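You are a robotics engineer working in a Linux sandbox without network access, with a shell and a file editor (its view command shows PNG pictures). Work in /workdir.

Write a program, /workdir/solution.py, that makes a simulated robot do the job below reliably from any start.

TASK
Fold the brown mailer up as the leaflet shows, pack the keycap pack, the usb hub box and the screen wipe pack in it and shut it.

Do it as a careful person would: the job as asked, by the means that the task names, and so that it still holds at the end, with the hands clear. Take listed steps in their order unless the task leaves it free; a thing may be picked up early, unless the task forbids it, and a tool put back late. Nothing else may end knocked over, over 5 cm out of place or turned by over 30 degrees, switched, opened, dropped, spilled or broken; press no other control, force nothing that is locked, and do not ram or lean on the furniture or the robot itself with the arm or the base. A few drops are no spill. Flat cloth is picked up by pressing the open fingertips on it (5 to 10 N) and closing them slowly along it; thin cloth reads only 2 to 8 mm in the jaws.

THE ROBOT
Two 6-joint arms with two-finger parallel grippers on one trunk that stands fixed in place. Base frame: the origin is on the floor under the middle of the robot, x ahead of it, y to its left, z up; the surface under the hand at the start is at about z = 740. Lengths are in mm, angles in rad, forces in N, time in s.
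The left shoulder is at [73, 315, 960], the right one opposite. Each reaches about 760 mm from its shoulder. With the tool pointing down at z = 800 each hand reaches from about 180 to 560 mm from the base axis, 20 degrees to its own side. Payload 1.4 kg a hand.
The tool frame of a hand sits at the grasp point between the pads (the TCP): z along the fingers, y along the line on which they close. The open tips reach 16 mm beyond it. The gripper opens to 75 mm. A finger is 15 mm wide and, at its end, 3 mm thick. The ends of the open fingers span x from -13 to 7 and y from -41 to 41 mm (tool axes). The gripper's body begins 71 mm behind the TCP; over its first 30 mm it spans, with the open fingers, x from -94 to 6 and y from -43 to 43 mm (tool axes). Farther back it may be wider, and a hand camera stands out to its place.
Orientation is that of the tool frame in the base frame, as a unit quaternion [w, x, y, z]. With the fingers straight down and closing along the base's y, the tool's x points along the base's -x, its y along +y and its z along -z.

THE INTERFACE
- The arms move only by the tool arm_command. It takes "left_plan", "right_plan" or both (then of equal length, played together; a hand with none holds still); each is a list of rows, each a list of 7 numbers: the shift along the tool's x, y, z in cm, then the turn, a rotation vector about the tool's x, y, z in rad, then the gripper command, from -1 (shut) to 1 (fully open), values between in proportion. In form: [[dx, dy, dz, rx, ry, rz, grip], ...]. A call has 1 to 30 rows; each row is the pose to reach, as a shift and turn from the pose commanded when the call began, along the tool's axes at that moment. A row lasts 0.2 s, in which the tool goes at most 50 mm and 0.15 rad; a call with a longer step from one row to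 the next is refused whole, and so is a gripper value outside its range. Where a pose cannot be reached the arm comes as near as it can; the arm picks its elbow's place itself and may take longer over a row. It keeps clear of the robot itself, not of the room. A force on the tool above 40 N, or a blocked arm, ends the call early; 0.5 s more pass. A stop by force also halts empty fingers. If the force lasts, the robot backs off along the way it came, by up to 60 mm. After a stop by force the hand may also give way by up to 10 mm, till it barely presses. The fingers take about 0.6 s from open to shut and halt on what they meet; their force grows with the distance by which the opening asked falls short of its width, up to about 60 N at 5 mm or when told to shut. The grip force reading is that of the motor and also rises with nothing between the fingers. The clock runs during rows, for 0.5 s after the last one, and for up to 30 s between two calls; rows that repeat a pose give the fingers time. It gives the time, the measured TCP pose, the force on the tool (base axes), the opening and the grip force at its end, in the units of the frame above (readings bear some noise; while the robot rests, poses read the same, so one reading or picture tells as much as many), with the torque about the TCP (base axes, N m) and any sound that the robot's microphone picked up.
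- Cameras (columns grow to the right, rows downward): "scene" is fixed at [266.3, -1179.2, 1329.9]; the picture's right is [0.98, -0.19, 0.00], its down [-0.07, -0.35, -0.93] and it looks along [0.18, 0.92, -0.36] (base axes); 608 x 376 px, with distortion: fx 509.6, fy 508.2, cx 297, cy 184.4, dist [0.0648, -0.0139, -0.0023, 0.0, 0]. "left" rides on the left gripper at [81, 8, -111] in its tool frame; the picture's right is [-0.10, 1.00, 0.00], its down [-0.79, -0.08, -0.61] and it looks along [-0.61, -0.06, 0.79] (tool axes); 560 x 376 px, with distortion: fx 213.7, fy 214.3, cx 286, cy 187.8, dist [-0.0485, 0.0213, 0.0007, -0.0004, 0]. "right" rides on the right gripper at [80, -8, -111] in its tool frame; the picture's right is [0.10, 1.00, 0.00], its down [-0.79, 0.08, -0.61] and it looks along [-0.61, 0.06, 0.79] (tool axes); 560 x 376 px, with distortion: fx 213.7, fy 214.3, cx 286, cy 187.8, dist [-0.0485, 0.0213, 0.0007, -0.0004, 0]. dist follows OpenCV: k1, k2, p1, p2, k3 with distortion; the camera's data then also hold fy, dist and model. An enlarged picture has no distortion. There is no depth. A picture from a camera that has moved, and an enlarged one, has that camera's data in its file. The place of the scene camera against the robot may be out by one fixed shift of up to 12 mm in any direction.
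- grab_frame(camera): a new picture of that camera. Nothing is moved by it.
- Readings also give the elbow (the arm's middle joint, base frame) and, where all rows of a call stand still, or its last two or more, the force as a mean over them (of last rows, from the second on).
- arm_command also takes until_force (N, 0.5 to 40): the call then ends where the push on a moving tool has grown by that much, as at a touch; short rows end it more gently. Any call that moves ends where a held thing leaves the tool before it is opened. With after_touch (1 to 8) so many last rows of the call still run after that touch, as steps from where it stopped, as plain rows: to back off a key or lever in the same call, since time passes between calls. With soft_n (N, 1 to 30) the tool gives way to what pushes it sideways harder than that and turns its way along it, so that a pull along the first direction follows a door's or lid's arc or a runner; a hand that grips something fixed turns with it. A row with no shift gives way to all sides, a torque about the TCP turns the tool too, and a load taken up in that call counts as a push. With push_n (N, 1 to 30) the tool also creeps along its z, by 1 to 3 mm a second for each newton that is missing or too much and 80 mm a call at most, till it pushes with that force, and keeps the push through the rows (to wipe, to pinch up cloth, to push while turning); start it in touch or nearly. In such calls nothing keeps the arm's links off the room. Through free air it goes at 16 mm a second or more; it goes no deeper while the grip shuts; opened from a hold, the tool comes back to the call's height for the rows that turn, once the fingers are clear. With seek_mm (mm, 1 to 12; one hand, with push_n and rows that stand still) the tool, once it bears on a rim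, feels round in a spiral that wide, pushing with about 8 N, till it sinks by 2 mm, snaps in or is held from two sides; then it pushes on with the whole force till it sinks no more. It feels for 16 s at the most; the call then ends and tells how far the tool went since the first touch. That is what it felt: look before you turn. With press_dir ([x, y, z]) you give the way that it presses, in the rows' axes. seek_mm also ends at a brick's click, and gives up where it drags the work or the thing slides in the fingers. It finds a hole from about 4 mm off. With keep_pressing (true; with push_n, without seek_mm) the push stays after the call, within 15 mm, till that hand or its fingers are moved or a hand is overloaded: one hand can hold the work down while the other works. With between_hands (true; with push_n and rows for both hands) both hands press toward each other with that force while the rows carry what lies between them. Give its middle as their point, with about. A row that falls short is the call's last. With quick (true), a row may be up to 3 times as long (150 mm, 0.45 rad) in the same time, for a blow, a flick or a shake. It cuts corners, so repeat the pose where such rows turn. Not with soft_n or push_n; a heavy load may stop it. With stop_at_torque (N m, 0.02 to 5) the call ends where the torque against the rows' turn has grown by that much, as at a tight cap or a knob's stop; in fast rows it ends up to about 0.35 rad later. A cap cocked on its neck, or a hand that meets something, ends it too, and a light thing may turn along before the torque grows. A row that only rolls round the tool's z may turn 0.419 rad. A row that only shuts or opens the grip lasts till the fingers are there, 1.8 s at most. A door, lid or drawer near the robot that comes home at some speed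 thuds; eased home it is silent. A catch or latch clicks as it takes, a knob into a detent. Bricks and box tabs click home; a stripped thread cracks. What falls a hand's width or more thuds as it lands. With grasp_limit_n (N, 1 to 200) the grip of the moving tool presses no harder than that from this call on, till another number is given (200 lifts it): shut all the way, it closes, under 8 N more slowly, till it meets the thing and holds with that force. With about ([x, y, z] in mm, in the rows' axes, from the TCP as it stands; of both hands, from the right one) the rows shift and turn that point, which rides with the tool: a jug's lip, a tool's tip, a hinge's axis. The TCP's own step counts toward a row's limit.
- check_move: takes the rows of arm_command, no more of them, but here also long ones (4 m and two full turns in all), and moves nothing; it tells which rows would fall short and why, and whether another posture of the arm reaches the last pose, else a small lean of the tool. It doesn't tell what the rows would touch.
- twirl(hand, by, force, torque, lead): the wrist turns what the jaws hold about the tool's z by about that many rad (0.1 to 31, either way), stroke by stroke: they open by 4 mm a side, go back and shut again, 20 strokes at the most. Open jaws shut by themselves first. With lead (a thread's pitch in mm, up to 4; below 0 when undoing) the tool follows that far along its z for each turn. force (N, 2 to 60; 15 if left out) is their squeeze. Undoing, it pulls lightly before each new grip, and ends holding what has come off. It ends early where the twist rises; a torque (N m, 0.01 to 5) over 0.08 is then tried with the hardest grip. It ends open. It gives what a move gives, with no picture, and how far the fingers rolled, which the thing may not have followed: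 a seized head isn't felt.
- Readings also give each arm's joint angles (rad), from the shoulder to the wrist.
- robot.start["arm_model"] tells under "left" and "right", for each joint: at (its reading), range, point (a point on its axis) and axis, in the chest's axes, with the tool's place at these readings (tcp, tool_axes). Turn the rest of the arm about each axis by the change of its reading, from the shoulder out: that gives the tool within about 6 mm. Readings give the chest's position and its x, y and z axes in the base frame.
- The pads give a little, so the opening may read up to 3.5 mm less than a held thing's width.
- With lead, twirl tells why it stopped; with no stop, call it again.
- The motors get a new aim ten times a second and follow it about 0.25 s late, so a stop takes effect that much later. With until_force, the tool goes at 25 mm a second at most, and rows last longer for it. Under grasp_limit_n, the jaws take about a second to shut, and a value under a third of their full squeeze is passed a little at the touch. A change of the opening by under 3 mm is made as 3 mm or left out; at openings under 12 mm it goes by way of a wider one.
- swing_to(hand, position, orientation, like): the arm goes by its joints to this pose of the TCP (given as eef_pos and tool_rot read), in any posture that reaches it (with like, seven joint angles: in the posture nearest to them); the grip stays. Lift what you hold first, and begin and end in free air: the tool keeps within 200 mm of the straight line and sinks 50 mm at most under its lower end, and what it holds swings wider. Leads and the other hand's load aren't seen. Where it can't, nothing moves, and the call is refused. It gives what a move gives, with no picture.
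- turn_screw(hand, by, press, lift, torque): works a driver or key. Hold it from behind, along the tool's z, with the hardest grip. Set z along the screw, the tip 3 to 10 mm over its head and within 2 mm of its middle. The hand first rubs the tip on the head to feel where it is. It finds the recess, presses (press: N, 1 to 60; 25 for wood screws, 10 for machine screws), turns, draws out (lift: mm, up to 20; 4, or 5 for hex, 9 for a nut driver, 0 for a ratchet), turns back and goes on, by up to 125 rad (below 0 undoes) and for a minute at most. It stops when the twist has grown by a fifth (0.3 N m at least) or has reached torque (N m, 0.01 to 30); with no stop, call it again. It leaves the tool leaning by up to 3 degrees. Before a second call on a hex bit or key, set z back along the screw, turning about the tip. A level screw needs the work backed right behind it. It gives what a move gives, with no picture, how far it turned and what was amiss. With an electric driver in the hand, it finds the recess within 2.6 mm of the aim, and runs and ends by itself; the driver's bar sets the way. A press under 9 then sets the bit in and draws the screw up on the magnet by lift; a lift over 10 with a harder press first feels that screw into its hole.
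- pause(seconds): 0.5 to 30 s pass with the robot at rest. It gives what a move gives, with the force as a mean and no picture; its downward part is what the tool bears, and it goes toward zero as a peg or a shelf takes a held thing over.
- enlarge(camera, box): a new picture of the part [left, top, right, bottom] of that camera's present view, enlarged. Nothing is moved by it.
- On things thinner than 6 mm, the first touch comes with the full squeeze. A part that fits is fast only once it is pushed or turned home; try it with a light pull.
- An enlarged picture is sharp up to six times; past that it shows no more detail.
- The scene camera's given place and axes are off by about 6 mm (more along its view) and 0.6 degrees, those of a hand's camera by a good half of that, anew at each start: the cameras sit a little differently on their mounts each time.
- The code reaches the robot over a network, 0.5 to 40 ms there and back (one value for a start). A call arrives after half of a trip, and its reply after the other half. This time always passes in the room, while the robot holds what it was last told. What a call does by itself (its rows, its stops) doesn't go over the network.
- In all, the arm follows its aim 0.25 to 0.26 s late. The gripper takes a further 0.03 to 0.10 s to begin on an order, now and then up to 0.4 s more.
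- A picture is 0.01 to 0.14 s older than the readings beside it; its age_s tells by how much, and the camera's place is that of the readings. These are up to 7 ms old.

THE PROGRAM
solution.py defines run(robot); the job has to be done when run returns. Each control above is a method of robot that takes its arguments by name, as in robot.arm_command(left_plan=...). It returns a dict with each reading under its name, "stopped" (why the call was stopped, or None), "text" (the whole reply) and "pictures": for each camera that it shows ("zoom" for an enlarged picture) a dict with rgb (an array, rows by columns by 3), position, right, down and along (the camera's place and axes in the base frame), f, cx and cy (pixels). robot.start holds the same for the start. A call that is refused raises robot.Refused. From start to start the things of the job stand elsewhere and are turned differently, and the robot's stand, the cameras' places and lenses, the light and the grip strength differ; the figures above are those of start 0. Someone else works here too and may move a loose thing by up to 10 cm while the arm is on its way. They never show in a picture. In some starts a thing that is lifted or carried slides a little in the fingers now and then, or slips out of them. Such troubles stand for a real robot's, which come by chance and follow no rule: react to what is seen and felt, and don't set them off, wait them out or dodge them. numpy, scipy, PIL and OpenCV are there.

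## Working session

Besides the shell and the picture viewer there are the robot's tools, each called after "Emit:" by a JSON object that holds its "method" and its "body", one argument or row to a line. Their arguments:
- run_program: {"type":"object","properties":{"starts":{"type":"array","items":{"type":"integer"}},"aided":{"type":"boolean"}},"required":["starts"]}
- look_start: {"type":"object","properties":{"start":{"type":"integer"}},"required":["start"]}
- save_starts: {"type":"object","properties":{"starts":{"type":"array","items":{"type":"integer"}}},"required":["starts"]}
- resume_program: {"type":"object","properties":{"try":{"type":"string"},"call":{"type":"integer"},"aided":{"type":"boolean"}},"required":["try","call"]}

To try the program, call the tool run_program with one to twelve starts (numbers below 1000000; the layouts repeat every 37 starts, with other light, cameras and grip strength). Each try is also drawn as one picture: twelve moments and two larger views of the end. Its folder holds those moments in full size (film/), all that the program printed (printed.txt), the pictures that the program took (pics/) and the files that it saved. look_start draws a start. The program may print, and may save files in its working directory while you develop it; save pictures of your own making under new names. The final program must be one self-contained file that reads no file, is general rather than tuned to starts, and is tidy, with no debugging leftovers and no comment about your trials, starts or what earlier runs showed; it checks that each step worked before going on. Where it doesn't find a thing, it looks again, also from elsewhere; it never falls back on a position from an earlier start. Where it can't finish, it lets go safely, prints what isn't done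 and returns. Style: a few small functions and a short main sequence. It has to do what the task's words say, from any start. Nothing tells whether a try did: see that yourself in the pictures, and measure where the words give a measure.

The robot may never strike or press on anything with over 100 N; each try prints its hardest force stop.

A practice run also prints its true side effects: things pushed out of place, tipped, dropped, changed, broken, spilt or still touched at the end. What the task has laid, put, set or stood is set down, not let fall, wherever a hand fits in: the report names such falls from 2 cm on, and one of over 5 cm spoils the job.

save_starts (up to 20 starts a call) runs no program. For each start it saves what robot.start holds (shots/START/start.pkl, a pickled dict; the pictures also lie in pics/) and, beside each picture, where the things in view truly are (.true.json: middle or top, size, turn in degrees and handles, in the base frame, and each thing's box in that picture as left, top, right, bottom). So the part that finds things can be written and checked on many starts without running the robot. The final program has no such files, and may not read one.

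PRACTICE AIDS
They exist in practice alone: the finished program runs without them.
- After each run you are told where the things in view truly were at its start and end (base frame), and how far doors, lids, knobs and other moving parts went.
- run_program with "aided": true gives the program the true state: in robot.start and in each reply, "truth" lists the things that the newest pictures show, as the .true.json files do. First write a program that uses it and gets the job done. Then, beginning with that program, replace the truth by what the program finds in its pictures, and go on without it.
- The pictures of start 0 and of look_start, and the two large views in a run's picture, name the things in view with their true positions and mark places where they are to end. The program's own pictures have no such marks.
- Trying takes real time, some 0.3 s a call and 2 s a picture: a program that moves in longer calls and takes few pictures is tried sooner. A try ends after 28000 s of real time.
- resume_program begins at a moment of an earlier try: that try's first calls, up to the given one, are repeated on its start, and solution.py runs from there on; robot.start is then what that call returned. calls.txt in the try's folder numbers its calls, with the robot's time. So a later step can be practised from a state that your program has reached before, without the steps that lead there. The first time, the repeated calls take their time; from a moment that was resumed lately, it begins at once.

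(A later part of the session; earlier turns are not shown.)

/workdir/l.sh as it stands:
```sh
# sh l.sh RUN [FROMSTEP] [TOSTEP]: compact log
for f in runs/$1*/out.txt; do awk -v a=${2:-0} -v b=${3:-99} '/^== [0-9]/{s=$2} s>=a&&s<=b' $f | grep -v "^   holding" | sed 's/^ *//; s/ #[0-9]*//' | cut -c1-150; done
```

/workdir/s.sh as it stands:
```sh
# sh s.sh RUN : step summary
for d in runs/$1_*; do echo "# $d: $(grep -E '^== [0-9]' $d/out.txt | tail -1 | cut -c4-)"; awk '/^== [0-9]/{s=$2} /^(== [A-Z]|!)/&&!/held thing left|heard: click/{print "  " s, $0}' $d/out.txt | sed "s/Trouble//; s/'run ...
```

Emit:
{"method": "run_program", "body": {
  "starts": [38,43,52,3,20,27,4,7],
  "aided": true
}}

```text
start 38: the program ran to its end; ended at 1116 s after 621 calls; force stops 0; side effects: none; picture: runs/086_start38/film.png
truly, at the start (base frame, mm): brown mailer middle [352.0, 75.0, 741.0], turned -113.0 degrees; keycap pack middle [330.0, 350.0, 749.0], turned 110.0 degrees; brown mailer inside top [356.0, 73.0, 743.0], turned -113.0 degrees; usb hub box middle [564.0, 232.0, 749.0], turned -51.0 degrees; screen wipe pack middle [311.0, -206.0, 748.0], turned -58.0 degrees; brown mailer right outer wall middle [304.0, -40.0, 741.0], turned to -0.0 degrees (shut 90.0, open 0.0); brown mailer right front ear middle [228.0, 2.0, 741.0], turned to -0.0 degrees (shut 90.0, open 0.0); brown mailer right wall top middle [290.0, -73.0, 741.0], turned to 0.0 degrees (shut 90.0, open 0.0); brown mailer right inner wall middle [277.0, -104.0, 741.0], turned to 0.0 degrees (shut 90.0, open 0.0); brown mailer right back ear middle [388.0, -65.0, 741.0], turned to 0.0 degrees (shut 90.0, open 0.0); brown mailer front wall middle [272.0, 109.0, 741.0],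 turned to 0.0 degrees (shut 90.0, open 0.0); brown mailer back wall middle [434.0, 40.0, 741.0], turned to -0.0 degrees (shut 90.0, open 0.0); brown mailer left front ear middle [317.0, 214.0, 741.0], turned to -0.0 degrees (shut 90.0, open 0.0); brown mailer left wall top middle [415.0, 222.0, 741.0], turned to 0.0 degrees (shut 90.0, open 0.0); brown mailer left outer wall middle [401.0, 190.0, 741.0], turned to -0.0 degrees (shut 90.0, open 0.0); brown mailer left inner wall middle [428.0, 254.0, 741.0], turned to 0.0 degrees (shut 90.0, open 0.0)
truly, at the end (base frame, mm): brown mailer middle [372.0, 3.0, 741.0], turned -90.0 degrees; brown mailer right wall top middle [373.0, -87.0, 805.0], turned to 89.9 degrees (shut 90.0, open 0.0); brown mailer left wall top middle [371.0, 93.0, 805.0], turned to 85.6 degrees (shut 90.0, open 0.0); brown mailer right outer wall middle [373.0, -90.0, 773.0], turned to 89.6 degrees (shut 90.0, open 0.0); brown mailer left outer wall middle [371.0, 97.0, 773.0], turned to 89.6 degrees (shut 90.0, open 0.0); brown mailer right inner wall middle [373.0, -83.0, 774.0], turned to 89.4 degrees (shut 90.0, open 0.0); brown mailer left inner wall middle [371.0, 90.0, 774.0], turned to 93.8 degrees (shut 90.0, open 0.0); brown mailer lid middle [373.0, 3.0, 802.0], turned to 91.5 degrees (shut 90.0, open 0.0); brown mailer front wall middle [315.0, 3.0, 773.0], turned to 89.5 degrees (shut 90.0, open 0.0); leaflet middle [766.0, -297.0, 873.0], turned -104.0 degrees
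truly, parts that move: brown mailer right outer wall turns from 90 (shut) to 0 (open) degrees: -0 at the start, -0.1 to 90.4 on the way, 89.6 at the end; brown mailer right front ear turns from 90 (shut) to 0 (open) degrees: -0 at the start, -14.9 to 140.7 on the way, 89.5 at the end; brown mailer right wall top turns from 90 (shut) to 0 (open) degrees: 0 at the start, -0.3 to 91.3 on the way, 89.9 at the end; brown mailer right inner wall turns from 90 (shut) to 0 (open) degrees: 0 at the start, 0 to 109.3 on the way, 89.4 at the end; brown mailer right back ear turns from 90 (shut) to 0 (open) degrees: 0 at the start, -13.7 to 145.9 on the way, 89.5 at the end; brown mailer front wall turns from 90 (shut) to 0 (open) degrees: 0 at the start, 0 to 142.1 on the way, 89.5 at the end; brown mailer back wall turns from 90 (shut) to 0 (open) degrees: -0 at the start, -0 to 91.8 on the way, 90.8 at the end; brown mailer left front ear turns from 90 (shut) to 0 (open) degrees: -0 at the start, -14.9 to 143.4 on the way, 89.5 at the end

start 43: the program ran to its end; ended at 1209 s after 654 calls; force stops 0; side effects: none; picture: runs/086_start43/film.png
truly, at the start (base frame, mm): brown mailer middle [407.0, 160.0, 741.0], turned -91.0 degrees; keycap pack middle [463.0, 480.0, 749.0], turned 34.0 degrees; brown mailer inside top [411.0, 160.0, 743.0], turned -91.0 degrees; usb hub box middle [563.0, 423.0, 749.0], turned -76.0 degrees; screen wipe pack middle [529.0, -239.0, 748.0], turned -3.0 degrees; brown mailer right front ear middle [318.0, 47.0, 741.0], turned to -0.0 degrees (shut 90.0, open 0.0); brown mailer left front ear middle [322.0, 277.0, 741.0], turned to -0.0 degrees (shut 90.0, open 0.0); brown mailer right wall top middle [404.0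, 0.0, 741.0], turned to 0.0 degrees (shut 90.0, open 0.0); brown mailer right outer wall middle [404.0, 35.0, 741.0], turned to -0.0 degrees (shut 90.0, open 0.0); brown mailer left outer wall middle [409.0, 285.0, 741.0], turned to -0.0 degrees (shut 90.0, open 0.0); brown mailer left wall top middle [410.0, 320.0, 741.0], turned to 0.0 degrees (shut 90.0, open 0.0); brown mailer front wall middle [319.0, 162.0, 741.0], turned to 0.0 degrees (shut 90.0, open 0.0); brown mailer right inner wall middle [403.0, -34.0, 741.0], turned to 0.0 degrees (shut 90.0, open 0.0); brown mailer left inner wall middle [411.0, 354.0, 741.0], turned to 0.0 degrees (shut 90.0, open 0.0); brown mailer right back ear middle [491.0, 43.0, 741.0], turned to 0.0 degrees (shut 90.0, open 0.0); brown mailer left back ear middle [496.0, 273.0, 741.0], turned to 0.0 degrees (shut 90.0, open 0.0)
truly, at the end (base frame, mm): brown mailer middle [379.0, -7.0, 741.0], turned -95.0 degrees; keycap pack middle [384.0, 43.0, 752.0], turned -1.0 degrees; brown mailer inside top [383.0, -7.0, 743.0], turned -95.0 degrees; usb hub box middle [383.0, -13.0, 752.0], turned -1.0 degrees; brown mailer right wall top middle [371.0, -97.0, 805.0], turned to 89.6 degrees (shut 90.0, open 0.0); brown mailer left wall top middle [386.0, 83.0, 805.0], turned to 90.4 degrees (shut 90.0, open 0.0); brown mailer right outer wall middle [370.0, -100.0, 773.0], turned to 89.6 degrees (shut 90.0, open 0.0); brown mailer left outer wall middle [387.0, 87.0, 773.0], turned to 89.6 degrees (shut 90.0, open 0.0); brown mailer left front ear middle [355.0, 86.0, 772.0], turned to 89.5 degrees (shut 90.0, open 0.0); brown mailer right front ear middle [339.0, -94.0, 772.0], turned to 89.5 degrees (shut 90.0, open 0.0);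 brown mailer right inner wall middle [371.0, -93.0, 774.0], turned to 89.7 degrees (shut 90.0, open 0.0); brown mailer left inner wall middle [386.0, 79.0, 773.0], turned to 88.9 degrees (shut 90.0, open 0.0); brown mailer right lid wing middle [373.0, -88.0, 779.0], turned to 91.9 degrees (shut 90.0, open 0.0); brown mailer left lid wing middle [387.0, 74.0, 779.0], turned to 91.4 degrees (shut 90.0, open 0.0); brown mailer right back ear middle [402.0, -99.0, 771.0], turned to 89.5 degrees (shut 90.0, open 0.0); brown mailer left back ear middle [417.0, 80.0, 771.0], turned to 89.5 degrees (shut 90.0, open 0.0)
truly, parts that move: brown mailer right front ear turns from 90 (shut) to 0 (open) degrees: -0 at the start, -11.3 to 144.3 on the way, 89.5 at the end; brown mailer left front ear turns from 90 (shut) to 0 (open) degrees: -0 at the start, -11.3 to 142.7 on the way, 89.5 at the end; brown mailer right wall top turns from 90 (shut) to 0 (open) degrees: 0 at the start, -0.4 to 90.8 on the way, 89.6 at the end; brown mailer right outer wall turns from 90 (shut) to 0 (open) degrees: -0 at the start, -0 to 90.4 on the way, 89.6 at the end; brown mailer left outer wall turns from 90 (shut) to 0 (open) degrees: -0 at the start, -0.1 to 90.4 on the way, 89.6 at the end; brown mailer left wall top turns from 90 (shut) to 0 (open) degrees: 0 at the start, 0 to 91.9 on the way, 90.4 at the end; brown mailer front wall turns from 90 (shut) to 0 (open) degrees: 0 at the start, 0 to 140.4 on the way, 89.4 at the end; brown mailer right inner wall turns from 90 (shut) to 0 (open) degrees: 0 at the start, 0 to 109.8 on the way, 89.7 at the end

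start 52: the program ran to its end; ended at 1105 s after 611 calls; force stops 0; side effects: none; picture: runs/086_start52/film.png
truly, at the start (base frame, mm): brown mailer middle [367.0, 189.0, 741.0], turned -102.0 degrees; keycap pack middle [327.0, 544.0, 749.0], turned -23.0 degrees; brown mailer inside top [371.0, 188.0, 743.0], turned -102.0 degrees; usb hub box middle [267.0, 378.0, 749.0], turned -6.0 degrees; screen wipe pack middle [357.0, -328.0, 748.0], turned 71.0 degrees; brown mailer right front ear middle [259.0, 94.0, 741.0], turned to -0.0 degrees (shut 90.0, open 0.0); brown mailer right wall top middle [335.0, 33.0, 741.0], turned to 0.0 degrees (shut 90.0, open 0.0); brown mailer right outer wall middle [342.0, 67.0, 741.0], turned to -0.0 degrees (shut 90.0, open 0.0); brown mailer right inner wall middle [328.0, -1.0, 741.0], turned to 0.0 degrees (shut 90.0, open 0.0); brown mailer front wall middle [281.0, 207.0, 741.0], turned to 0.0 degrees (shut 90.0, open 0.0); brown mailer left front ear middle [305.0, 319.0, 741.0], turned to -0.0 degrees (shut 90.0, open 0.0); brown mailer right back ear middle [429.0, 59.0, 741.0], turned to 0.0 degrees (shut 90.0, open 0.0); brown mailer back wall middle [453.0, 172.0, 741.0], turned to -0.0 degrees (shut 90.0, open 0.0); brown mailer left outer wall middle [392.0, 312.0, 741.0], turned to -0.0 degrees (shut 90.0, open 0.0); brown mailer left wall top middle [399.0, 346.0, 741.0], turned to 0.0 degrees (shut 90.0, open 0.0); brown mailer left inner wall middle [406.0, 379.0, 741.0], turned to 0.0 degrees (shut 90.0, open 0.0)
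truly, at the end (base frame, mm): brown mailer middle [408.0, 42.0, 741.0], turned -89.0 degrees; brown mailer right wall top middle [409.0, -48.0, 805.0], turned to 90.2 degrees (shut 90.0, open 0.0); brown mailer left wall top middle [407.0, 132.0, 805.0], turned to 90.2 degrees (shut 90.0, open 0.0); brown mailer right outer wall middle [409.0, -52.0, 773.0], turned to 89.6 degrees (shut 90.0, open 0.0); brown mailer right inner wall middle [409.0, -45.0, 774.0], turned to 89.2 degrees (shut 90.0, open 0.0); brown mailer left outer wall middle [407.0, 135.0, 773.0], turned to 89.6 degrees (shut 90.0, open 0.0); brown mailer left inner wall middle [407.0, 128.0, 774.0], turned to 89.1 degrees (shut 90.0, open 0.0); brown mailer lid middle [409.0, 42.0, 802.0], turned to 91.5 degrees (shut 90.0, open 0.0); brown mailer front wall middle [351.0, 41.0, 773.0], turned to 89.4 degrees (shut 90.0, open 0.0); leaflet middle [679.0, -258.0, 873.0], turned -74.0 degrees
truly, parts that move: brown mailer right front ear turns from 90 (shut) to 0 (open) degrees: -0 at the start, -13.4 to 147.2 on the way, 89.5 at the end; brown mailer right wall top turns from 90 (shut) to 0 (open) degrees: 0 at the start, -0.3 to 91.3 on the way, 90.2 at the end; brown mailer right outer wall turns from 90 (shut) to 0 (open) degrees: -0 at the start, -0.1 to 90.4 on the way, 89.6 at the end; brown mailer right inner wall turns from 90 (shut) to 0 (open) degrees: 0 at the start, 0 to 110 on the way, 89.2 at the end; brown mailer front wall turns from 90 (shut) to 0 (open) degrees: 0 at the start, 0 to 141.4 on the way, 89.4 at the end; brown mailer left front ear turns from 90 (shut) to 0 (open) degrees: -0 at the start, -13.4 to 144.2 on the way, 89.5 at the end; brown mailer right back ear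 turns from 90 (shut) to 0 (open) degrees: 0 at the start, -16.1 to 143.7 on the way, 89.5 at the end; brown mailer back wall turns from 90 (shut) to 0 (open) degrees: -0 at the start, -0 to 91.2 on the way, 90.9 at the end

start 3: the program ran to its end; ended at 1081 s after 596 calls; force stops 0; side effects: none; picture: runs/086_start3/film.png
truly, at the start (base frame, mm): brown mailer middle [285.0, -14.0, 741.0], turned -98.0 degrees; keycap pack middle [581.0, 126.0, 749.0], turned 141.0 degrees; brown mailer inside top [289.0, -15.0, 743.0], turned -98.0 degrees; usb hub box middle [545.0, 299.0, 749.0], turned -90.0 degrees; screen wipe pack middle [439.0, -396.0, 748.0], turned -138.0 degrees; brown mailer left inner wall middle [311.0, 178.0, 741.0], turned to 0.0 degrees (shut 90.0, open 0.0); brown mailer left wall top middle [306.0, 144.0, 741.0], turned to 0.0 degrees (shut 90.0, open 0.0); brown mailer left outer wall middle [302.0, 109.0, 741.0], turned to -0.0 degrees (shut 90.0, open 0.0); brown mailer left back ear middle [386.0, 88.0, 741.0], turned to 0.0 degrees (shut 90.0, open 0.0); brown mailer right outer wall middle [268.0, -138.0, 741.0], turned to -0.0 degrees (shut 90.0, open 0.0); brown mailer right wall top middle [264.0, -173.0, 741.0], turned to 0.0 degrees (shut 90.0, open 0.0); brown mailer right inner wall middle [259.0, -207.0, 741.0], turned to 0.0 degrees (shut 90.0, open 0.0); brown mailer right back ear middle [355.0, -140.0, 741.0], turned to 0.0 degrees (shut 90.0, open 0.0); brown mailer left front ear middle [214.0, 111.0, 741.0], turned to -0.0 degrees (shut 90.0, open 0.0); brown mailer left lid wing middle [472.0, 66.0, 741.0], turned to 0.0 degrees (shut 90.0, open 0.0); brown mailer right front ear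 middle [184.0, -117.0, 741.0], turned to -0.0 degrees (shut 90.0, open 0.0)
truly, at the end (base frame, mm): brown mailer middle [402.0, -8.0, 741.0], turned -92.0 degrees; brown mailer right wall top middle [399.0, -99.0, 805.0], turned to 90.0 degrees (shut 90.0, open 0.0); brown mailer left wall top middle [405.0, 82.0, 804.0], turned to 90.6 degrees (shut 90.0, open 0.0); brown mailer right outer wall middle [398.0, -102.0, 773.0], turned to 89.6 degrees (shut 90.0, open 0.0); brown mailer left outer wall middle [406.0, 85.0, 773.0], turned to 89.6 degrees (shut 90.0, open 0.0); brown mailer right inner wall middle [399.0, -95.0, 774.0], turned to 89.4 degrees (shut 90.0, open 0.0); brown mailer left inner wall middle [405.0, 78.0, 773.0], turned to 88.8 degrees (shut 90.0, open 0.0); brown mailer lid middle [403.0, -9.0, 802.0], turned to 91.5 degrees (shut 90.0, open 0.0); brown mailer front wall middle [345.0, -6.0, 773.0], turned to 89.4 degrees (shut 90.0, open 0.0); leaflet middle [748.0, -439.0, 873.0], turned -100.0 degrees
truly, parts that move: brown mailer left inner wall turns from 90 (shut) to 0 (open) degrees: 0 at the start, 0 to 106 on the way, 88.8 at the end; brown mailer left wall top turns from 90 (shut) to 0 (open) degrees: 0 at the start, 0 to 91.6 on the way, 90.6 at the end; brown mailer left outer wall turns from 90 (shut) to 0 (open) degrees: -0 at the start, -0 to 90.4 on the way, 89.6 at the end; brown mailer left back ear turns from 90 (shut) to 0 (open) degrees: 0 at the start, -16.3 to 142.4 on the way, 89.5 at the end; brown mailer right outer wall turns from 90 (shut) to 0 (open) degrees: -0 at the start, -0 to 90.4 on the way, 89.6 at the end; brown mailer right wall top turns from 90 (shut) to 0 (open) degrees: 0 at the start,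 -0.3 to 91.2 on the way, 90 at the end; brown mailer right inner wall turns from 90 (shut) to 0 (open) degrees: 0 at the start, 0 to 110 on the way, 89.4 at the end; brown mailer right back ear turns from 90 (shut) to 0 (open) degrees: 0 at the start, -16.3 to 144.8 on the way, 89.5 at the end

start 20: the program ran to its end; ended at 1088 s after 600 calls; force stops 0; side effects: none; picture: runs/086_start20/film.png
truly, at the start (base frame, mm): brown mailer middle [407.0, 30.0, 741.0], turned -112.0 degrees; keycap pack middle [674.0, 283.0, 749.0], turned 84.0 degrees; brown mailer inside top [411.0, 28.0, 743.0], turned -112.0 degrees; usb hub box middle [539.0, 389.0, 749.0], turned 108.0 degrees; screen wipe pack middle [472.0, -356.0, 748.0], turned 135.0 degrees; brown mailer right front ear middle [284.0, -45.0, 741.0], turned to -0.0 degrees (shut 90.0, open 0.0); brown mailer right outer wall middle [361.0, -86.0, 741.0], turned to -0.0 degrees (shut 90.0, open 0.0); brown mailer right wall top middle [348.0, -119.0, 741.0], turned to 0.0 degrees (shut 90.0, open 0.0); brown mailer right inner wall middle [335.0, -151.0, 741.0], turned to 0.0 degrees (shut 90.0, open 0.0); brown mailer front wall middle [326.0, 62.0, 741.0], turned to 0.0 degrees (shut 90.0, open 0.0); brown mailer left front ear middle [369.0, 168.0, 741.0], turned to -0.0 degrees (shut 90.0, open 0.0); brown mailer right back ear middle [445.0, -109.0, 741.0], turned to 0.0 degrees (shut 90.0, open 0.0); brown mailer left outer wall middle [454.0, 146.0, 741.0], turned to -0.0 degrees (shut 90.0, open 0.0); brown mailer back wall middle [489.0, -3.0, 741.0], turned to -0.0 degrees (shut 90.0, open 0.0); brown mailer left wall top middle [467.0, 178.0, 741.0], turned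 to 0.0 degrees (shut 90.0, open 0.0); brown mailer left inner wall middle [479.0, 210.0, 741.0], turned to 0.0 degrees (shut 90.0, open 0.0)
truly, at the end (base frame, mm): brown mailer middle [375.0, -5.0, 741.0], turned -93.0 degrees; brown mailer right wall top middle [371.0, -95.0, 805.0], turned to 87.6 degrees (shut 90.0, open 0.0); brown mailer left wall top middle [379.0, 85.0, 804.0], turned to 91.3 degrees (shut 90.0, open 0.0); brown mailer left outer wall middle [379.0, 88.0, 773.0], turned to 89.6 degrees (shut 90.0, open 0.0); brown mailer right outer wall middle [370.0, -99.0, 773.0], turned to 89.6 degrees (shut 90.0, open 0.0); brown mailer right inner wall middle [371.0, -92.0, 774.0], turned to 91.7 degrees (shut 90.0, open 0.0); brown mailer left inner wall middle [378.0, 81.0, 773.0], turned to 88.1 degrees (shut 90.0, open 0.0); brown mailer lid middle [375.0, -5.0, 802.0], turned to 91.5 degrees (shut 90.0, open 0.0); brown mailer front wall middle [318.0, -3.0, 773.0], turned to 89.4 degrees (shut 90.0, open 0.0); leaflet middle [752.0, -283.0, 873.0], turned -102.0 degrees
truly, parts that move: brown mailer right front ear turns from 90 (shut) to 0 (open) degrees: -0 at the start, -13.1 to 145.2 on the way, 89.5 at the end; brown mailer right outer wall turns from 90 (shut) to 0 (open) degrees: -0 at the start, -0 to 90.4 on the way, 89.6 at the end; brown mailer right wall top turns from 90 (shut) to 0 (open) degrees: 0 at the start, -0.4 to 88.4 on the way, 87.6 at the end; brown mailer right inner wall turns from 90 (shut) to 0 (open) degrees: 0 at the start, 0 to 109.9 on the way, 91.7 at the end; brown mailer front wall turns from 90 (shut) to 0 (open) degrees: 0 at the start, 0 to 141.2 on the way, 89.4 at the end; brown mailer left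 front ear turns from 90 (shut) to 0 (open) degrees: -0 at the start, -13.1 to 143.8 on the way, 89.5 at the end; brown mailer right back ear turns from 90 (shut) to 0 (open) degrees: 0 at the start, -18.7 to 147.5 on the way, 89.5 at the end; brown mailer left outer wall turns from 90 (shut) to 0 (open) degrees: -0 at the start, -0.1 to 90.4 on the way, 89.6 at the end

start 27: the program ran to its end; ended at 928 s after 488 calls; force stops 0; side effects: none; picture: runs/086_start27/film.png
truly, at the start (base frame, mm): brown mailer middle [443.0, 89.0, 741.0], turned -72.0 degrees; keycap pack middle [496.0, 443.0, 749.0], turned 73.0 degrees; brown mailer inside top [447.0, 90.0, 743.0], turned -72.0 degrees; usb hub box middle [599.0, 349.0, 749.0], turned 87.0 degrees; screen wipe pack middle [429.0, -260.0, 748.0], turned 69.0 degrees; brown mailer right front ear middle [395.0, -47.0, 741.0], turned to -0.0 degrees (shut 90.0, open 0.0); brown mailer front wall middle [360.0, 63.0, 741.0], turned to 0.0 degrees (shut 90.0, open 0.0); brown mailer right outer wall middle [481.0, -30.0, 741.0], turned to -0.0 degrees (shut 90.0, open 0.0); brown mailer right wall top middle [492.0, -63.0, 741.0], turned to 0.0 degrees (shut 90.0, open 0.0); brown mailer left front ear middle [326.0, 173.0, 741.0], turned to -0.0 degrees (shut 90.0, open 0.0); brown mailer right inner wall middle [502.0, -96.0, 741.0], turned to 0.0 degrees (shut 90.0, open 0.0); brown mailer left outer wall middle [405.0, 208.0, 741.0], turned to -0.0 degrees (shut 90.0, open 0.0); brown mailer right back ear middle [561.0, 6.0, 741.0], turned to 0.0 degrees (shut 90.0, open 0.0); brown mailer back wall middle [527.0, 116.0, 741.0], turned to -0.0 degrees (shut 90.0, open 0.0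); brown mailer left inner wall middle [385.0, 274.0, 741.0], turned to 0.0 degrees (shut 90.0, open 0.0); brown mailer left wall top middle [395.0, 242.0, 741.0], turned to 0.0 degrees (shut 90.0, open 0.0)
truly, at the end (base frame, mm): brown mailer middle [417.0, -9.0, 741.0], turned -85.0 degrees; keycap pack middle [496.0, 443.0, 749.0], turned 73.0 degrees; brown mailer inside top [421.0, -9.0, 743.0], turned -85.0 degrees; screen wipe pack middle [503.0, -319.0, 748.0], turned 12.0 degrees; brown mailer right inner wall middle [428.0, -145.0, 807.0], turned to 68.6 degrees (shut 90.0, open 0.0); brown mailer right lid wing middle [502.0, -107.0, 858.0], turned to -1.0 degrees (shut 90.0, open 0.0); brown mailer right wall top middle [429.0, -158.0, 777.0], turned to 17.4 degrees (shut 90.0, open 0.0); brown mailer right front ear middle [390.0, -105.0, 774.0], turned to 82.6 degrees (shut 90.0, open 0.0); brown mailer left front ear middle [374.0, 79.0, 774.0], turned to 86.6 degrees (shut 90.0, open 0.0); brown mailer left lid wing middle [483.0, 102.0, 858.0], turned to 0.8 degrees (shut 90.0, open 0.0); brown mailer lid middle [492.0, -2.0, 858.0], turned to -4.7 degrees (shut 90.0, open 0.0); brown mailer front wall middle [357.0, -14.0, 773.0], turned to 83.8 degrees (shut 90.0, open 0.0); brown mailer tuck flap middle [509.0, -1.0, 939.0], turned to -0.0 degrees (shut 90.0, open 0.0); brown mailer right outer wall middle [427.0, -129.0, 758.0], turned to 31.6 degrees (shut 90.0, open 0.0); brown mailer right back ear middle [461.0, -100.0, 775.0], turned to 78.3 degrees (shut 90.0, open 0.0); brown mailer left back ear middle [444.0, 85.0, 775.0], turned to 86.0 degrees (shut 90.0, open 0.0)
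truly, parts that move: brown mailer right front ear turns from 90 (shut) to 0 (open) degrees: -0 at the start, -11.1 to 145.9 on the way, 82.6 at the end; brown mailer front wall turns from 90 (shut) to 0 (open) degrees: 0 at the start, 0 to 140.3 on the way, 83.8 at the end; brown mailer right outer wall turns from 90 (shut) to 0 (open) degrees: -0 at the start, -0 to 90.4 on the way, 31.6 at the end; brown mailer right wall top turns from 90 (shut) to 0 (open) degrees: 0 at the start, -9.8 to 71.2 on the way, 17.4 at the end; brown mailer left front ear turns from 90 (shut) to 0 (open) degrees: -0 at the start, -11.1 to 146.7 on the way, 86.6 at the end; brown mailer right inner wall turns from 90 (shut) to 0 (open) degrees: 0 at the start, 0 to 123.3 on the way, 68.6 at the end; brown mailer left outer wall turns from 90 (shut) to 0 (open) degrees: -0 at the start, -0 to 3.2 on the way, 0.4 at the end; brown mailer right back ear turns from 90 (shut) to 0 (open) degrees: 0 at the start, -14.7 to 144.8 on the way, 78.3 at the end

start 4: the program ran to its end; ended at 1106 s after 613 calls; force stops 0; side effects: none; picture: runs/086_start4/film.png
truly, at the start (base frame, mm): brown mailer middle [369.0, 91.0, 741.0], turned -113.0 degrees; keycap pack middle [344.0, 385.0, 749.0], turned -81.0 degrees; brown mailer inside top [372.0, 90.0, 743.0], turned -113.0 degrees; usb hub box middle [434.0, 449.0, 749.0], turned -98.0 degrees; screen wipe pack middle [433.0, -243.0, 748.0], turned -10.0 degrees; brown mailer right wall top middle [306.0, -56.0, 741.0], turned to 0.0 degrees (shut 90.0, open 0.0); brown mailer right inner wall middle [293.0, -87.0, 741.0], turned to 0.0 degrees (shut 90.0, open 0.0); brown mailer right outer wall middle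 [320.0, -24.0, 741.0], turned to -0.0 degrees (shut 90.0, open 0.0); brown mailer right front ear middle [244.0, 19.0, 741.0], turned to -0.0 degrees (shut 90.0, open 0.0); brown mailer left front ear middle [334.0, 231.0, 741.0], turned to -0.0 degrees (shut 90.0, open 0.0); brown mailer right back ear middle [403.0, -48.0, 741.0], turned to 0.0 degrees (shut 90.0, open 0.0); brown mailer left inner wall middle [444.0, 270.0, 741.0], turned to 0.0 degrees (shut 90.0, open 0.0); brown mailer left wall top middle [431.0, 239.0, 741.0], turned to 0.0 degrees (shut 90.0, open 0.0); brown mailer left outer wall middle [417.0, 207.0, 741.0], turned to -0.0 degrees (shut 90.0, open 0.0); brown mailer front wall middle [288.0, 126.0, 741.0], turned to 0.0 degrees (shut 90.0, open 0.0); brown mailer back wall middle [450.0, 57.0, 741.0], turned to -0.0 degrees (shut 90.0, open 0.0)
truly, at the end (base frame, mm): brown mailer middle [384.0, 7.0, 741.0], turned -92.0 degrees; brown mailer left wall top middle [387.0, 97.0, 805.0], turned to 89.1 degrees (shut 90.0, open 0.0); brown mailer right wall top middle [381.0, -83.0, 804.0], turned to 91.0 degrees (shut 90.0, open 0.0); brown mailer left outer wall middle [387.0, 100.0, 773.0], turned to 89.6 degrees (shut 90.0, open 0.0); brown mailer right outer wall middle [380.0, -87.0, 773.0], turned to 89.6 degrees (shut 90.0, open 0.0); brown mailer left inner wall middle [387.0, 93.0, 774.0], turned to 90.2 degrees (shut 90.0, open 0.0); brown mailer right inner wall middle [381.0, -79.0, 773.0], turned to 88.3 degrees (shut 90.0, open 0.0); brown mailer lid middle [384.0, 7.0, 802.0], turned to 91.5 degrees (shut 90.0, open 0.0); brown mailer front wall middle [327.0, 9.0, 773.0], turned to 89.5 degrees (shut 90.0, open 0.0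); leaflet middle [704.0, -281.0, 873.0], turned -96.0 degrees
truly, parts that move: brown mailer right wall top turns from 90 (shut) to 0 (open) degrees: 0 at the start, -0.4 to 91.9 on the way, 91 at the end; brown mailer right inner wall turns from 90 (shut) to 0 (open) degrees: 0 at the start, 0 to 109.2 on the way, 88.3 at the end; brown mailer right outer wall turns from 90 (shut) to 0 (open) degrees: -0 at the start, -0 to 90.4 on the way, 89.6 at the end; brown mailer right front ear turns from 90 (shut) to 0 (open) degrees: -0 at the start, -13.8 to 142.5 on the way, 89.5 at the end; brown mailer left front ear turns from 90 (shut) to 0 (open) degrees: -0 at the start, -13.8 to 143.4 on the way, 89.5 at the end; brown mailer right back ear turns from 90 (shut) to 0 (open) degrees: 0 at the start, -17.8 to 147.6 on the way, 89.5 at the end; brown mailer left inner wall turns from 90 (shut) to 0 (open) degrees: 0 at the start, 0 to 107.2 on the way, 90.2 at the end; brown mailer left wall top turns from 90 (shut) to 0 (open) degrees: 0 at the start, 0 to 89.9 on the way, 89.1 at the end

start 7: the program ran to its end; ended at 863 s after 449 calls; force stops 0; side effects: none; picture: runs/086_start7/film.png
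truly, at the start (base frame, mm): brown mailer middle [435.0, 86.0, 741.0], turned -71.0 degrees; keycap pack middle [426.0, 543.0, 749.0], turned 11.0 degrees; brown mailer inside top [439.0, 87.0, 743.0], turned -71.0 degrees; usb hub box middle [528.0, 454.0, 749.0], turned 16.0 degrees; screen wipe pack middle [348.0, -188.0, 748.0], turned 2.0 degrees; brown mailer front wall middle [353.0, 57.0, 741.0], turned to 0.0 degrees (shut 90.0, open 0.0); brown mailer right front ear middle [391.0, -51.0, 741.0], turned to -0.0 degrees (shut 90.0, open 0.0); brown mailer left front ear middle [316.0, 166.0, 741.0], turned to -0.0 degrees (shut 90.0, open 0.0); brown mailer right outer wall middle [476.0, -32.0, 741.0], turned to -0.0 degrees (shut 90.0, open 0.0); brown mailer right wall top middle [488.0, -65.0, 741.0], turned to 0.0 degrees (shut 90.0, open 0.0); brown mailer left outer wall middle [395.0, 204.0, 741.0], turned to -0.0 degrees (shut 90.0, open 0.0); brown mailer right inner wall middle [499.0, -97.0, 741.0], turned to 0.0 degrees (shut 90.0, open 0.0); brown mailer left wall top middle [383.0, 237.0, 741.0], turned to 0.0 degrees (shut 90.0, open 0.0); brown mailer back wall middle [519.0, 115.0, 741.0], turned to -0.0 degrees (shut 90.0, open 0.0); brown mailer left inner wall middle [372.0, 270.0, 741.0], turned to 0.0 degrees (shut 90.0, open 0.0); brown mailer right back ear middle [555.0, 6.0, 741.0], turned to 0.0 degrees (shut 90.0, open 0.0)
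truly, at the end (base frame, mm): brown mailer middle [398.0, 3.0, 741.0], turned -84.0 degrees; brown mailer inside top [402.0, 4.0, 743.0], turned -84.0 degrees; usb hub box middle [528.0, 454.0, 749.0], turned 16.0 degrees; screen wipe pack middle [357.0, -369.0, 748.0], turned 0.0 degrees; brown mailer right inner wall middle [412.0, -136.0, 809.0], turned to 61.0 degrees (shut 90.0, open 0.0); brown mailer right lid wing middle [483.0, -94.0, 858.0], turned to -0.1 degrees (shut 90.0, open 0.0); brown mailer right wall top middle [413.0, -145.0, 778.0], turned to 16.9 degrees (shut 90.0, open 0.0); brown mailer right front ear middle [373.0, -94.0, 774.0], turned to 81.0 degrees (shut 90.0, open 0.0); brown mailer left front ear middle [354.0, 91.0, 774.0], turned to 85.4 degrees (shut 90.0, open 0.0); brown mailer left lid wing middle [461.0, 116.0, 858.0], turned to 1.1 degrees (shut 90.0, open 0.0); brown mailer front wall middle [338.0, -3.0, 773.0], turned to 84.2 degrees (shut 90.0, open 0.0); brown mailer tuck flap middle [485.0, 12.0, 940.0], turned to -0.0 degrees (shut 90.0, open 0.0); brown mailer lid middle [472.0, 11.0, 858.0], turned to -1.2 degrees (shut 90.0, open 0.0); brown mailer right outer wall middle [410.0, -116.0, 758.0], turned to 32.1 degrees (shut 90.0, open 0.0); brown mailer right back ear middle [444.0, -87.0, 775.0], turned to 79.7 degrees (shut 90.0, open 0.0); brown mailer left back ear middle [424.0, 99.0, 775.0], turned to 85.3 degrees (shut 90.0, open 0.0)
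truly, parts that move: brown mailer front wall turns from 90 (shut) to 0 (open) degrees: 0 at the start, 0 to 140.8 on the way, 84.2 at the end; brown mailer right front ear turns from 90 (shut) to 0 (open) degrees: -0 at the start, -12.3 to 141.9 on the way, 81 at the end; brown mailer left front ear turns from 90 (shut) to 0 (open) degrees: -0 at the start, -12.3 to 144.3 on the way, 85.4 at the end; brown mailer right outer wall turns from 90 (shut) to 0 (open) degrees: -0 at the start, -0 to 90.4 on the way, 32.1 at the end; brown mailer right wall top turns from 90 (shut) to 0 (open) degrees: 0 at the start, -13.3 to 71 on the way, 16.9 at the end; brown mailer left outer wall turns from 90 (shut) to 0 (open) degrees: -0 at the start, -0 to 2.9 on the way, 0.4 at the end; brown mailer right inner wall turns from 90 (shut) to 0 (open) degrees: 0 at the start, 0 to 126.4 on the way, 61 at the end; brown mailer left wall top turns from 90 (shut) to 0 (open) degrees: 0 at the start, 0 to 0.1 on the way, 0 at the end
```

```bash
cd /workdir; sh s.sh 086
```

```text
# runs/086_start20: 15 shut the lid call 566 t=1030
 1   15 END call 600 t=1088
# runs/086_start27: 9 roll the side walls in call 308 t=581
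 1   9 RETRY (the tabs did not click) [fold_side:1198, latch_side:1177]
 1   9 RETRY (the right hand is held back) [fold_side:1196, roll_side:1162, check_free:655]
 1   9 RETRY (the tabs did not click) [fold_side:1198, latch_side:1177]
 1   9 RETRY (the right hand is held back) [fold_side:1196, roll_side:1162, check_free:655]
 1   9 FAIL (the right hand is held back) [fold_side:1196, roll_side:1162, check_free:655]
# runs/086_start3: 15 shut the lid call 562 t=1022
 1   15 END call 596 t=1081
# runs/086_start38: 15 shut the lid call 587 t=1057
 1   15 END call 621 t=1116
# runs/086_start4: 15 shut the lid call 579 t=1047
 1   15 END call 613 t=1106
# runs/086_start43: 15 shut the lid call 620 t=1150
 1   4 RETRY (the back crease stays at 13 degrees) [raise_back:1012, overfold:936]
 1   15 END call 654 t=1209
# runs/086_start52: 15 shut the lid call 577 t=1046
 1   15 END call 611 t=1105
# runs/086_start7: 9 roll the side walls in call 268 t=517
 1   9 RETRY (the tabs did not click) [fold_side:1198, latch_side:1177]
 1   9 RETRY (the right hand is held back) [fold_side:1196, roll_side:1162, check_free:655]
 1   9 RETRY (the tabs did not click) [fold_side:1198, latch_side:1177]
 1   9 RETRY (the right hand is held back) [fold_side:1196, roll_side:1162, check_free:655]
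 1   9 FAIL (the right hand is held back) [fold_side:1196, roll_side:1162, check_free:655]
```

```bash
cd /workdir && sh l.sh 086_start27 9 9 | cut -c1-130 | head -40; echo; sh l.sh 086_start7 9 9 | cut -c1-130 | head -36
```

```text
== 9 roll the side walls in call 308 t=581
look l [393 4 1] a=0.97 err[ 3.8 -1. 0.7] F=84(84) B=71(70) Lid=6(7)
look r [392 1 0] a=0.97 err[ 1.6 -0.5 0.1] F=88(89) B=71(70) Lid=6(7)
rest L[-58 53 41]e[1 2 -2]w2 R[-12 -301 179]e[0 0 -1]w0 M[-2 0 0]
tip_sideways L[-59 11 134]e[0 -9 -1]w2 R[-13 -301 179]e[0 0 -1]w0 M[-3 4 4]/40 F=88 rfe=86
wait L[-59 12 134]e[-1 -9 -1]w2 M[-3 5 4]/40
tip_sideways L[-61 55 54]e[-2 3 1]w2 M[-7 7 0]/4 B=71 F=90
tip_sideways L[-59 51 44]e[-1 0 1]w2 M[-7 0 -1]
tip_sideways L[-60 52 40]e[-1 1 -3]w2f24 F=91
look r [388 -1 0] a=0.97 err[ 2.3 -1.5 0.3] F=90(92) B=71(71) Lid=7(7) ro=18(0)
lean_lid L[-56 54 40]e[-1 2 -3]w2 R[88 -157 89]e[5 -2 0]w40 M[-2 2 0] F=92 ro=17
lean_lid L[-55 54 40]e[-1 2 -3]w2 R[82 -87 87]e[-1 -3 -2]w40
lean_lid L[-56 54 40]e[-1 1 -3]w2 R[83 -86 88]e[1 -2 -1]w2 M[-1 1 0]/1 B=70 Lid=6 ro=15
lean_lid L[-55 54 41]e[-1 1 -2]w2 R[76 -87 89]e[10 -3 -2]w2 M[-1 1 0] B=81 Lid=-10
wait L[-55 53 41]e[-1 1 -2]w2 R[73 -88 89]e[7 -4 -1]w2 M[-2 2 0] B=83 Lid=-13
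lean_lid L[-56 52 41]e[-1 0 -2]w2 R[54 -155 95]e[-7 5 2]w30 M[-2 1 0] B=84
look r [386 0 0] a=0.96 err[ 0.7 -0.1 0.4] F=91(92) B=83(84) Lid=-1(-1)
raise_side L[-54 52 41]e[-1 0 -2]w2 R[-7 -236 64]e[-2 -1 -1]w0 M[-1 0 0]
raise_side R[-2 -222 23]e[3 -9 -1]w0
raise_side R[3 -178 84]e[8 4 7]w0 M[0 1 0] rfe=88 ri=10 ro=39 rt=10
roll_side R[0 -119 83]e[-2 -7 -3]w75 rbe=90 rfe=90 ri=11 ro=90 rt=14
roll_side R[16 -89 19]e[5 -1 3]w15 F=91 ri=106 rt=68
press R[17 -91 15]e[1 -2 0]w15f20 lo=0.2 ri=103.8 ro=89.6 rt=70.9
press R[17 -92 16]e[1 -2 1]w9.0 ri=110.3 ro=89.9 rt=69.8
press R[18 -90 15]e[2 -2 0]w15f21 rbe=89 ri=103.1 ro=89.5 rt=71.2
press R[19 -92 16]e[3 -2 1]w9.0 rbe=90 ri=110.6 ro=90.0 rt=69.5
press L[-54 51 41]e[-1 -1 -2]w2 R[18 -91 15]e[2 -3 0]w15f21 M[0 0 0] ri=105.6 ro=89.7 rt=70.0
press R[19 -93 16]e[3 -3 1]w9.0 ri=110.2 ro=90.0 rt=69.8
press L[-53 51 41]e[0 -1 -2]w2 R[17 -90 15]e[1 -2 0]w15f21 ri=103.9 ro=89.6 rt=70.8
press R[18 -92 16]e[2 -2 1]w9.0 ri=110.5 ro=90.0 rt=69.6
== RETRY Trouble('the tabs did not click') ['fold_side:1198', 'latch_side:1177']
let_go R[-19 -95 172]e[1 -3 2]w29 B=83 F=92 lo=0 ri=66 rt=40
let_go R[-20 -97 171]e[0 -5 1]w29 rfe=88
let_go L[-51 50 171]e[2 -1 1]w22 R[-20 -97 171]e[0 0 0]w29 F=84 Lid=-2 rbe=86 rfe=87 ro=51
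let_go L[-53 52 170]e[0 1 0]w22
look 0 [389 -3 0] a=0.96 err[ 2.3 -2.3 0.4] F=85(84) B=83(83) Lid=-1(-2) rfe=90(87) rbe=90(86) ro=51(51) rt=53(40) ri=50(66)
look l [390 -3 1] a=0.94 err[ 3. -2.7 0.7] F=85(84) B=84(83) Lid=-2(-2) rt=53(40) ri=50(66)
look r [390 -3 0] a=0.94 err[ 1.5 -2.5 0.6] F=88(89) B=81(80) Lid=-2(-2) rt=53(40) ri=50(65)
lean_lid L[-58 53 43]e[-1 -2 0]w2 R[76 -155 90]e[4 0 -1]w40 M[-2 2 -1]
lean_lid R[71 -83 92]e[-1 1 0]w40

== 9 roll the side walls in call 268 t=517
look l [387 2 0] a=0.97 err[ 3.6 -2.9 0.7] F=85(84) B=68(68) Lid=9(8)
look r [385 2 0] a=0.97 err[ 1. -0.4 0.5] F=88(90) B=69(69) Lid=8(8)
rest L[-54 51 44]e[-3 1 1]w2 R[-9 -300 180]e[-2 2 0]w0 M[-1 0 -1]
tip_sideways L[-49 6 133]e[2 -14 -2]w2 R[-9 -300 179]e[-3 2 -1]w0 M[4 -1 1]/42 B=70 F=89 rbe=86
wait L[-50 9 133]e[1 -11 -1]w2 M[3 3 1]/43
tip_sideways L[-53 52 57]e[-2 1 4]w2 M[-2 5 -1]/4 F=90
tip_sideways L[-52 50 45]e[-1 -1 2]w2f8 M[-1 -1 -1]
tip_sideways L[-54 52 42]e[-3 2 -1]w2f25 F=91
look r [385 0 0] a=0.96 err[ 0.8 -2. 0.6] F=90(91) B=69(70) Lid=8(8) ro=22(0)
lean_lid L[-52 54 42]e[-1 1 -1]w2 R[85 -156 87]e[1 -1 -2]w40 M[-1 2 -1] ro=20
lean_lid R[83 -84 88]e[-2 0 0]w40 lbe=85
lean_lid L[-53 54 42]e[-2 2 -1]w2 R[84 -84 89]e[-1 0 1]w2 M[-1 2 0] Lid=7 ro=18
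lean_lid L[-53 54 42]e[-1 2 -1]w2 R[76 -84 90]e[9 0 0]w2 M[-1 2 -1] B=80 Lid=-10 ro=17
wait R[73 -85 90]e[6 -1 0]w2 M[-2 2 -1] B=82 Lid=-13
lean_lid L[-53 54 42]e[-1 1 -1]w2 R[54 -158 94]e[-7 2 2]w30 M[-2 1 -1] B=83
look r [383 -1 -1] a=0.96 err[ 0.4 -1.6 0.3] F=91(91) B=82(83) Lid=1(-0)
raise_side L[-52 53 42]e[-1 1 -1]w2 R[-8 -229 71]e[-3 1 -2]w0 M[0 2 0]
raise_side L[-51 54 42]e[-1 1 -1]w2 R[-2 -217 35]e[3 -7 2]w0 ro=20
raise_side L[-52 54 42]e[-1 1 -1]w2 R[2 -175 85]e[7 7 8]w0 M[1 3 0] rfe=87 ri=9 ro=40 rt=10
roll_side L[-51 54 42]e[-1 1 -1]w2 R[0 -117 83]e[-2 -5 -2]w74 rbe=90 rfe=90 ri=12 ro=90 rt=15
! STOPPED 309 stopped in row 24 (right hand): the held thing left the tool; the commanded pose is now the measured one
roll_side L[-51 54 42]e[0 2 -1]w2f25 R[13 -88 20]e[2 0 4]w15 B=84 ri=103 rt=71
press L[-51 54 42]e[0 2 -1]w2 R[14 -89 16]e[-2 0 1]w15f23 lo=0.4 ri=103.8 ro=90.0 rt=70.5
press R[15 -91 16]e[-1 -1 1]w9.0f9 ri=109.1 ro=90.3 rt=71.0
press R[18 -89 16]e[2 0 1]w15f20 ri=108.9 ro=89.9 rt=69.7
press L[-51 54 42]e[-1 2 -1]w2 R[19 -91 17]e[3 -1 2]w8.7 ri=109.8 ro=90.3 rt=70.3
press L[-51 54 42]e[0 2 -1]w2 R[20 -88 16]e[4 0 1]w15f18 ri=104.5 ro=89.6 rt=70.5
press R[22 -91 17]e[6 -1 2]w8.7 ri=110.0 ro=90.3 rt=70.1
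press R[20 -88 16]e[4 0 1]w15f19 B=83 ri=104.4 ro=89.6 rt=70.6
press R[21 -90 18]e[5 -1 3]w9.8 ri=110.2 ro=90.4 rt=68.6
== RETRY Trouble('the tabs did not click') ['fold_side:1198', 'latch_side:1177']
let_go R[-15 -93 172]e[3 -2 2]w30 lo=0 ri=65 rt=45
let_go R[-17 -94 171]e[0 -4 1]w30
let_go L[-53 53 168]e[-2 -1 -2]w23 R[-17 -94 170]e[0 0 0]w30 F=84 Lid=0 rbe=87 rfe=85 ro=52
let_go L[-54 54 167]e[-4 0 -3]w23
```

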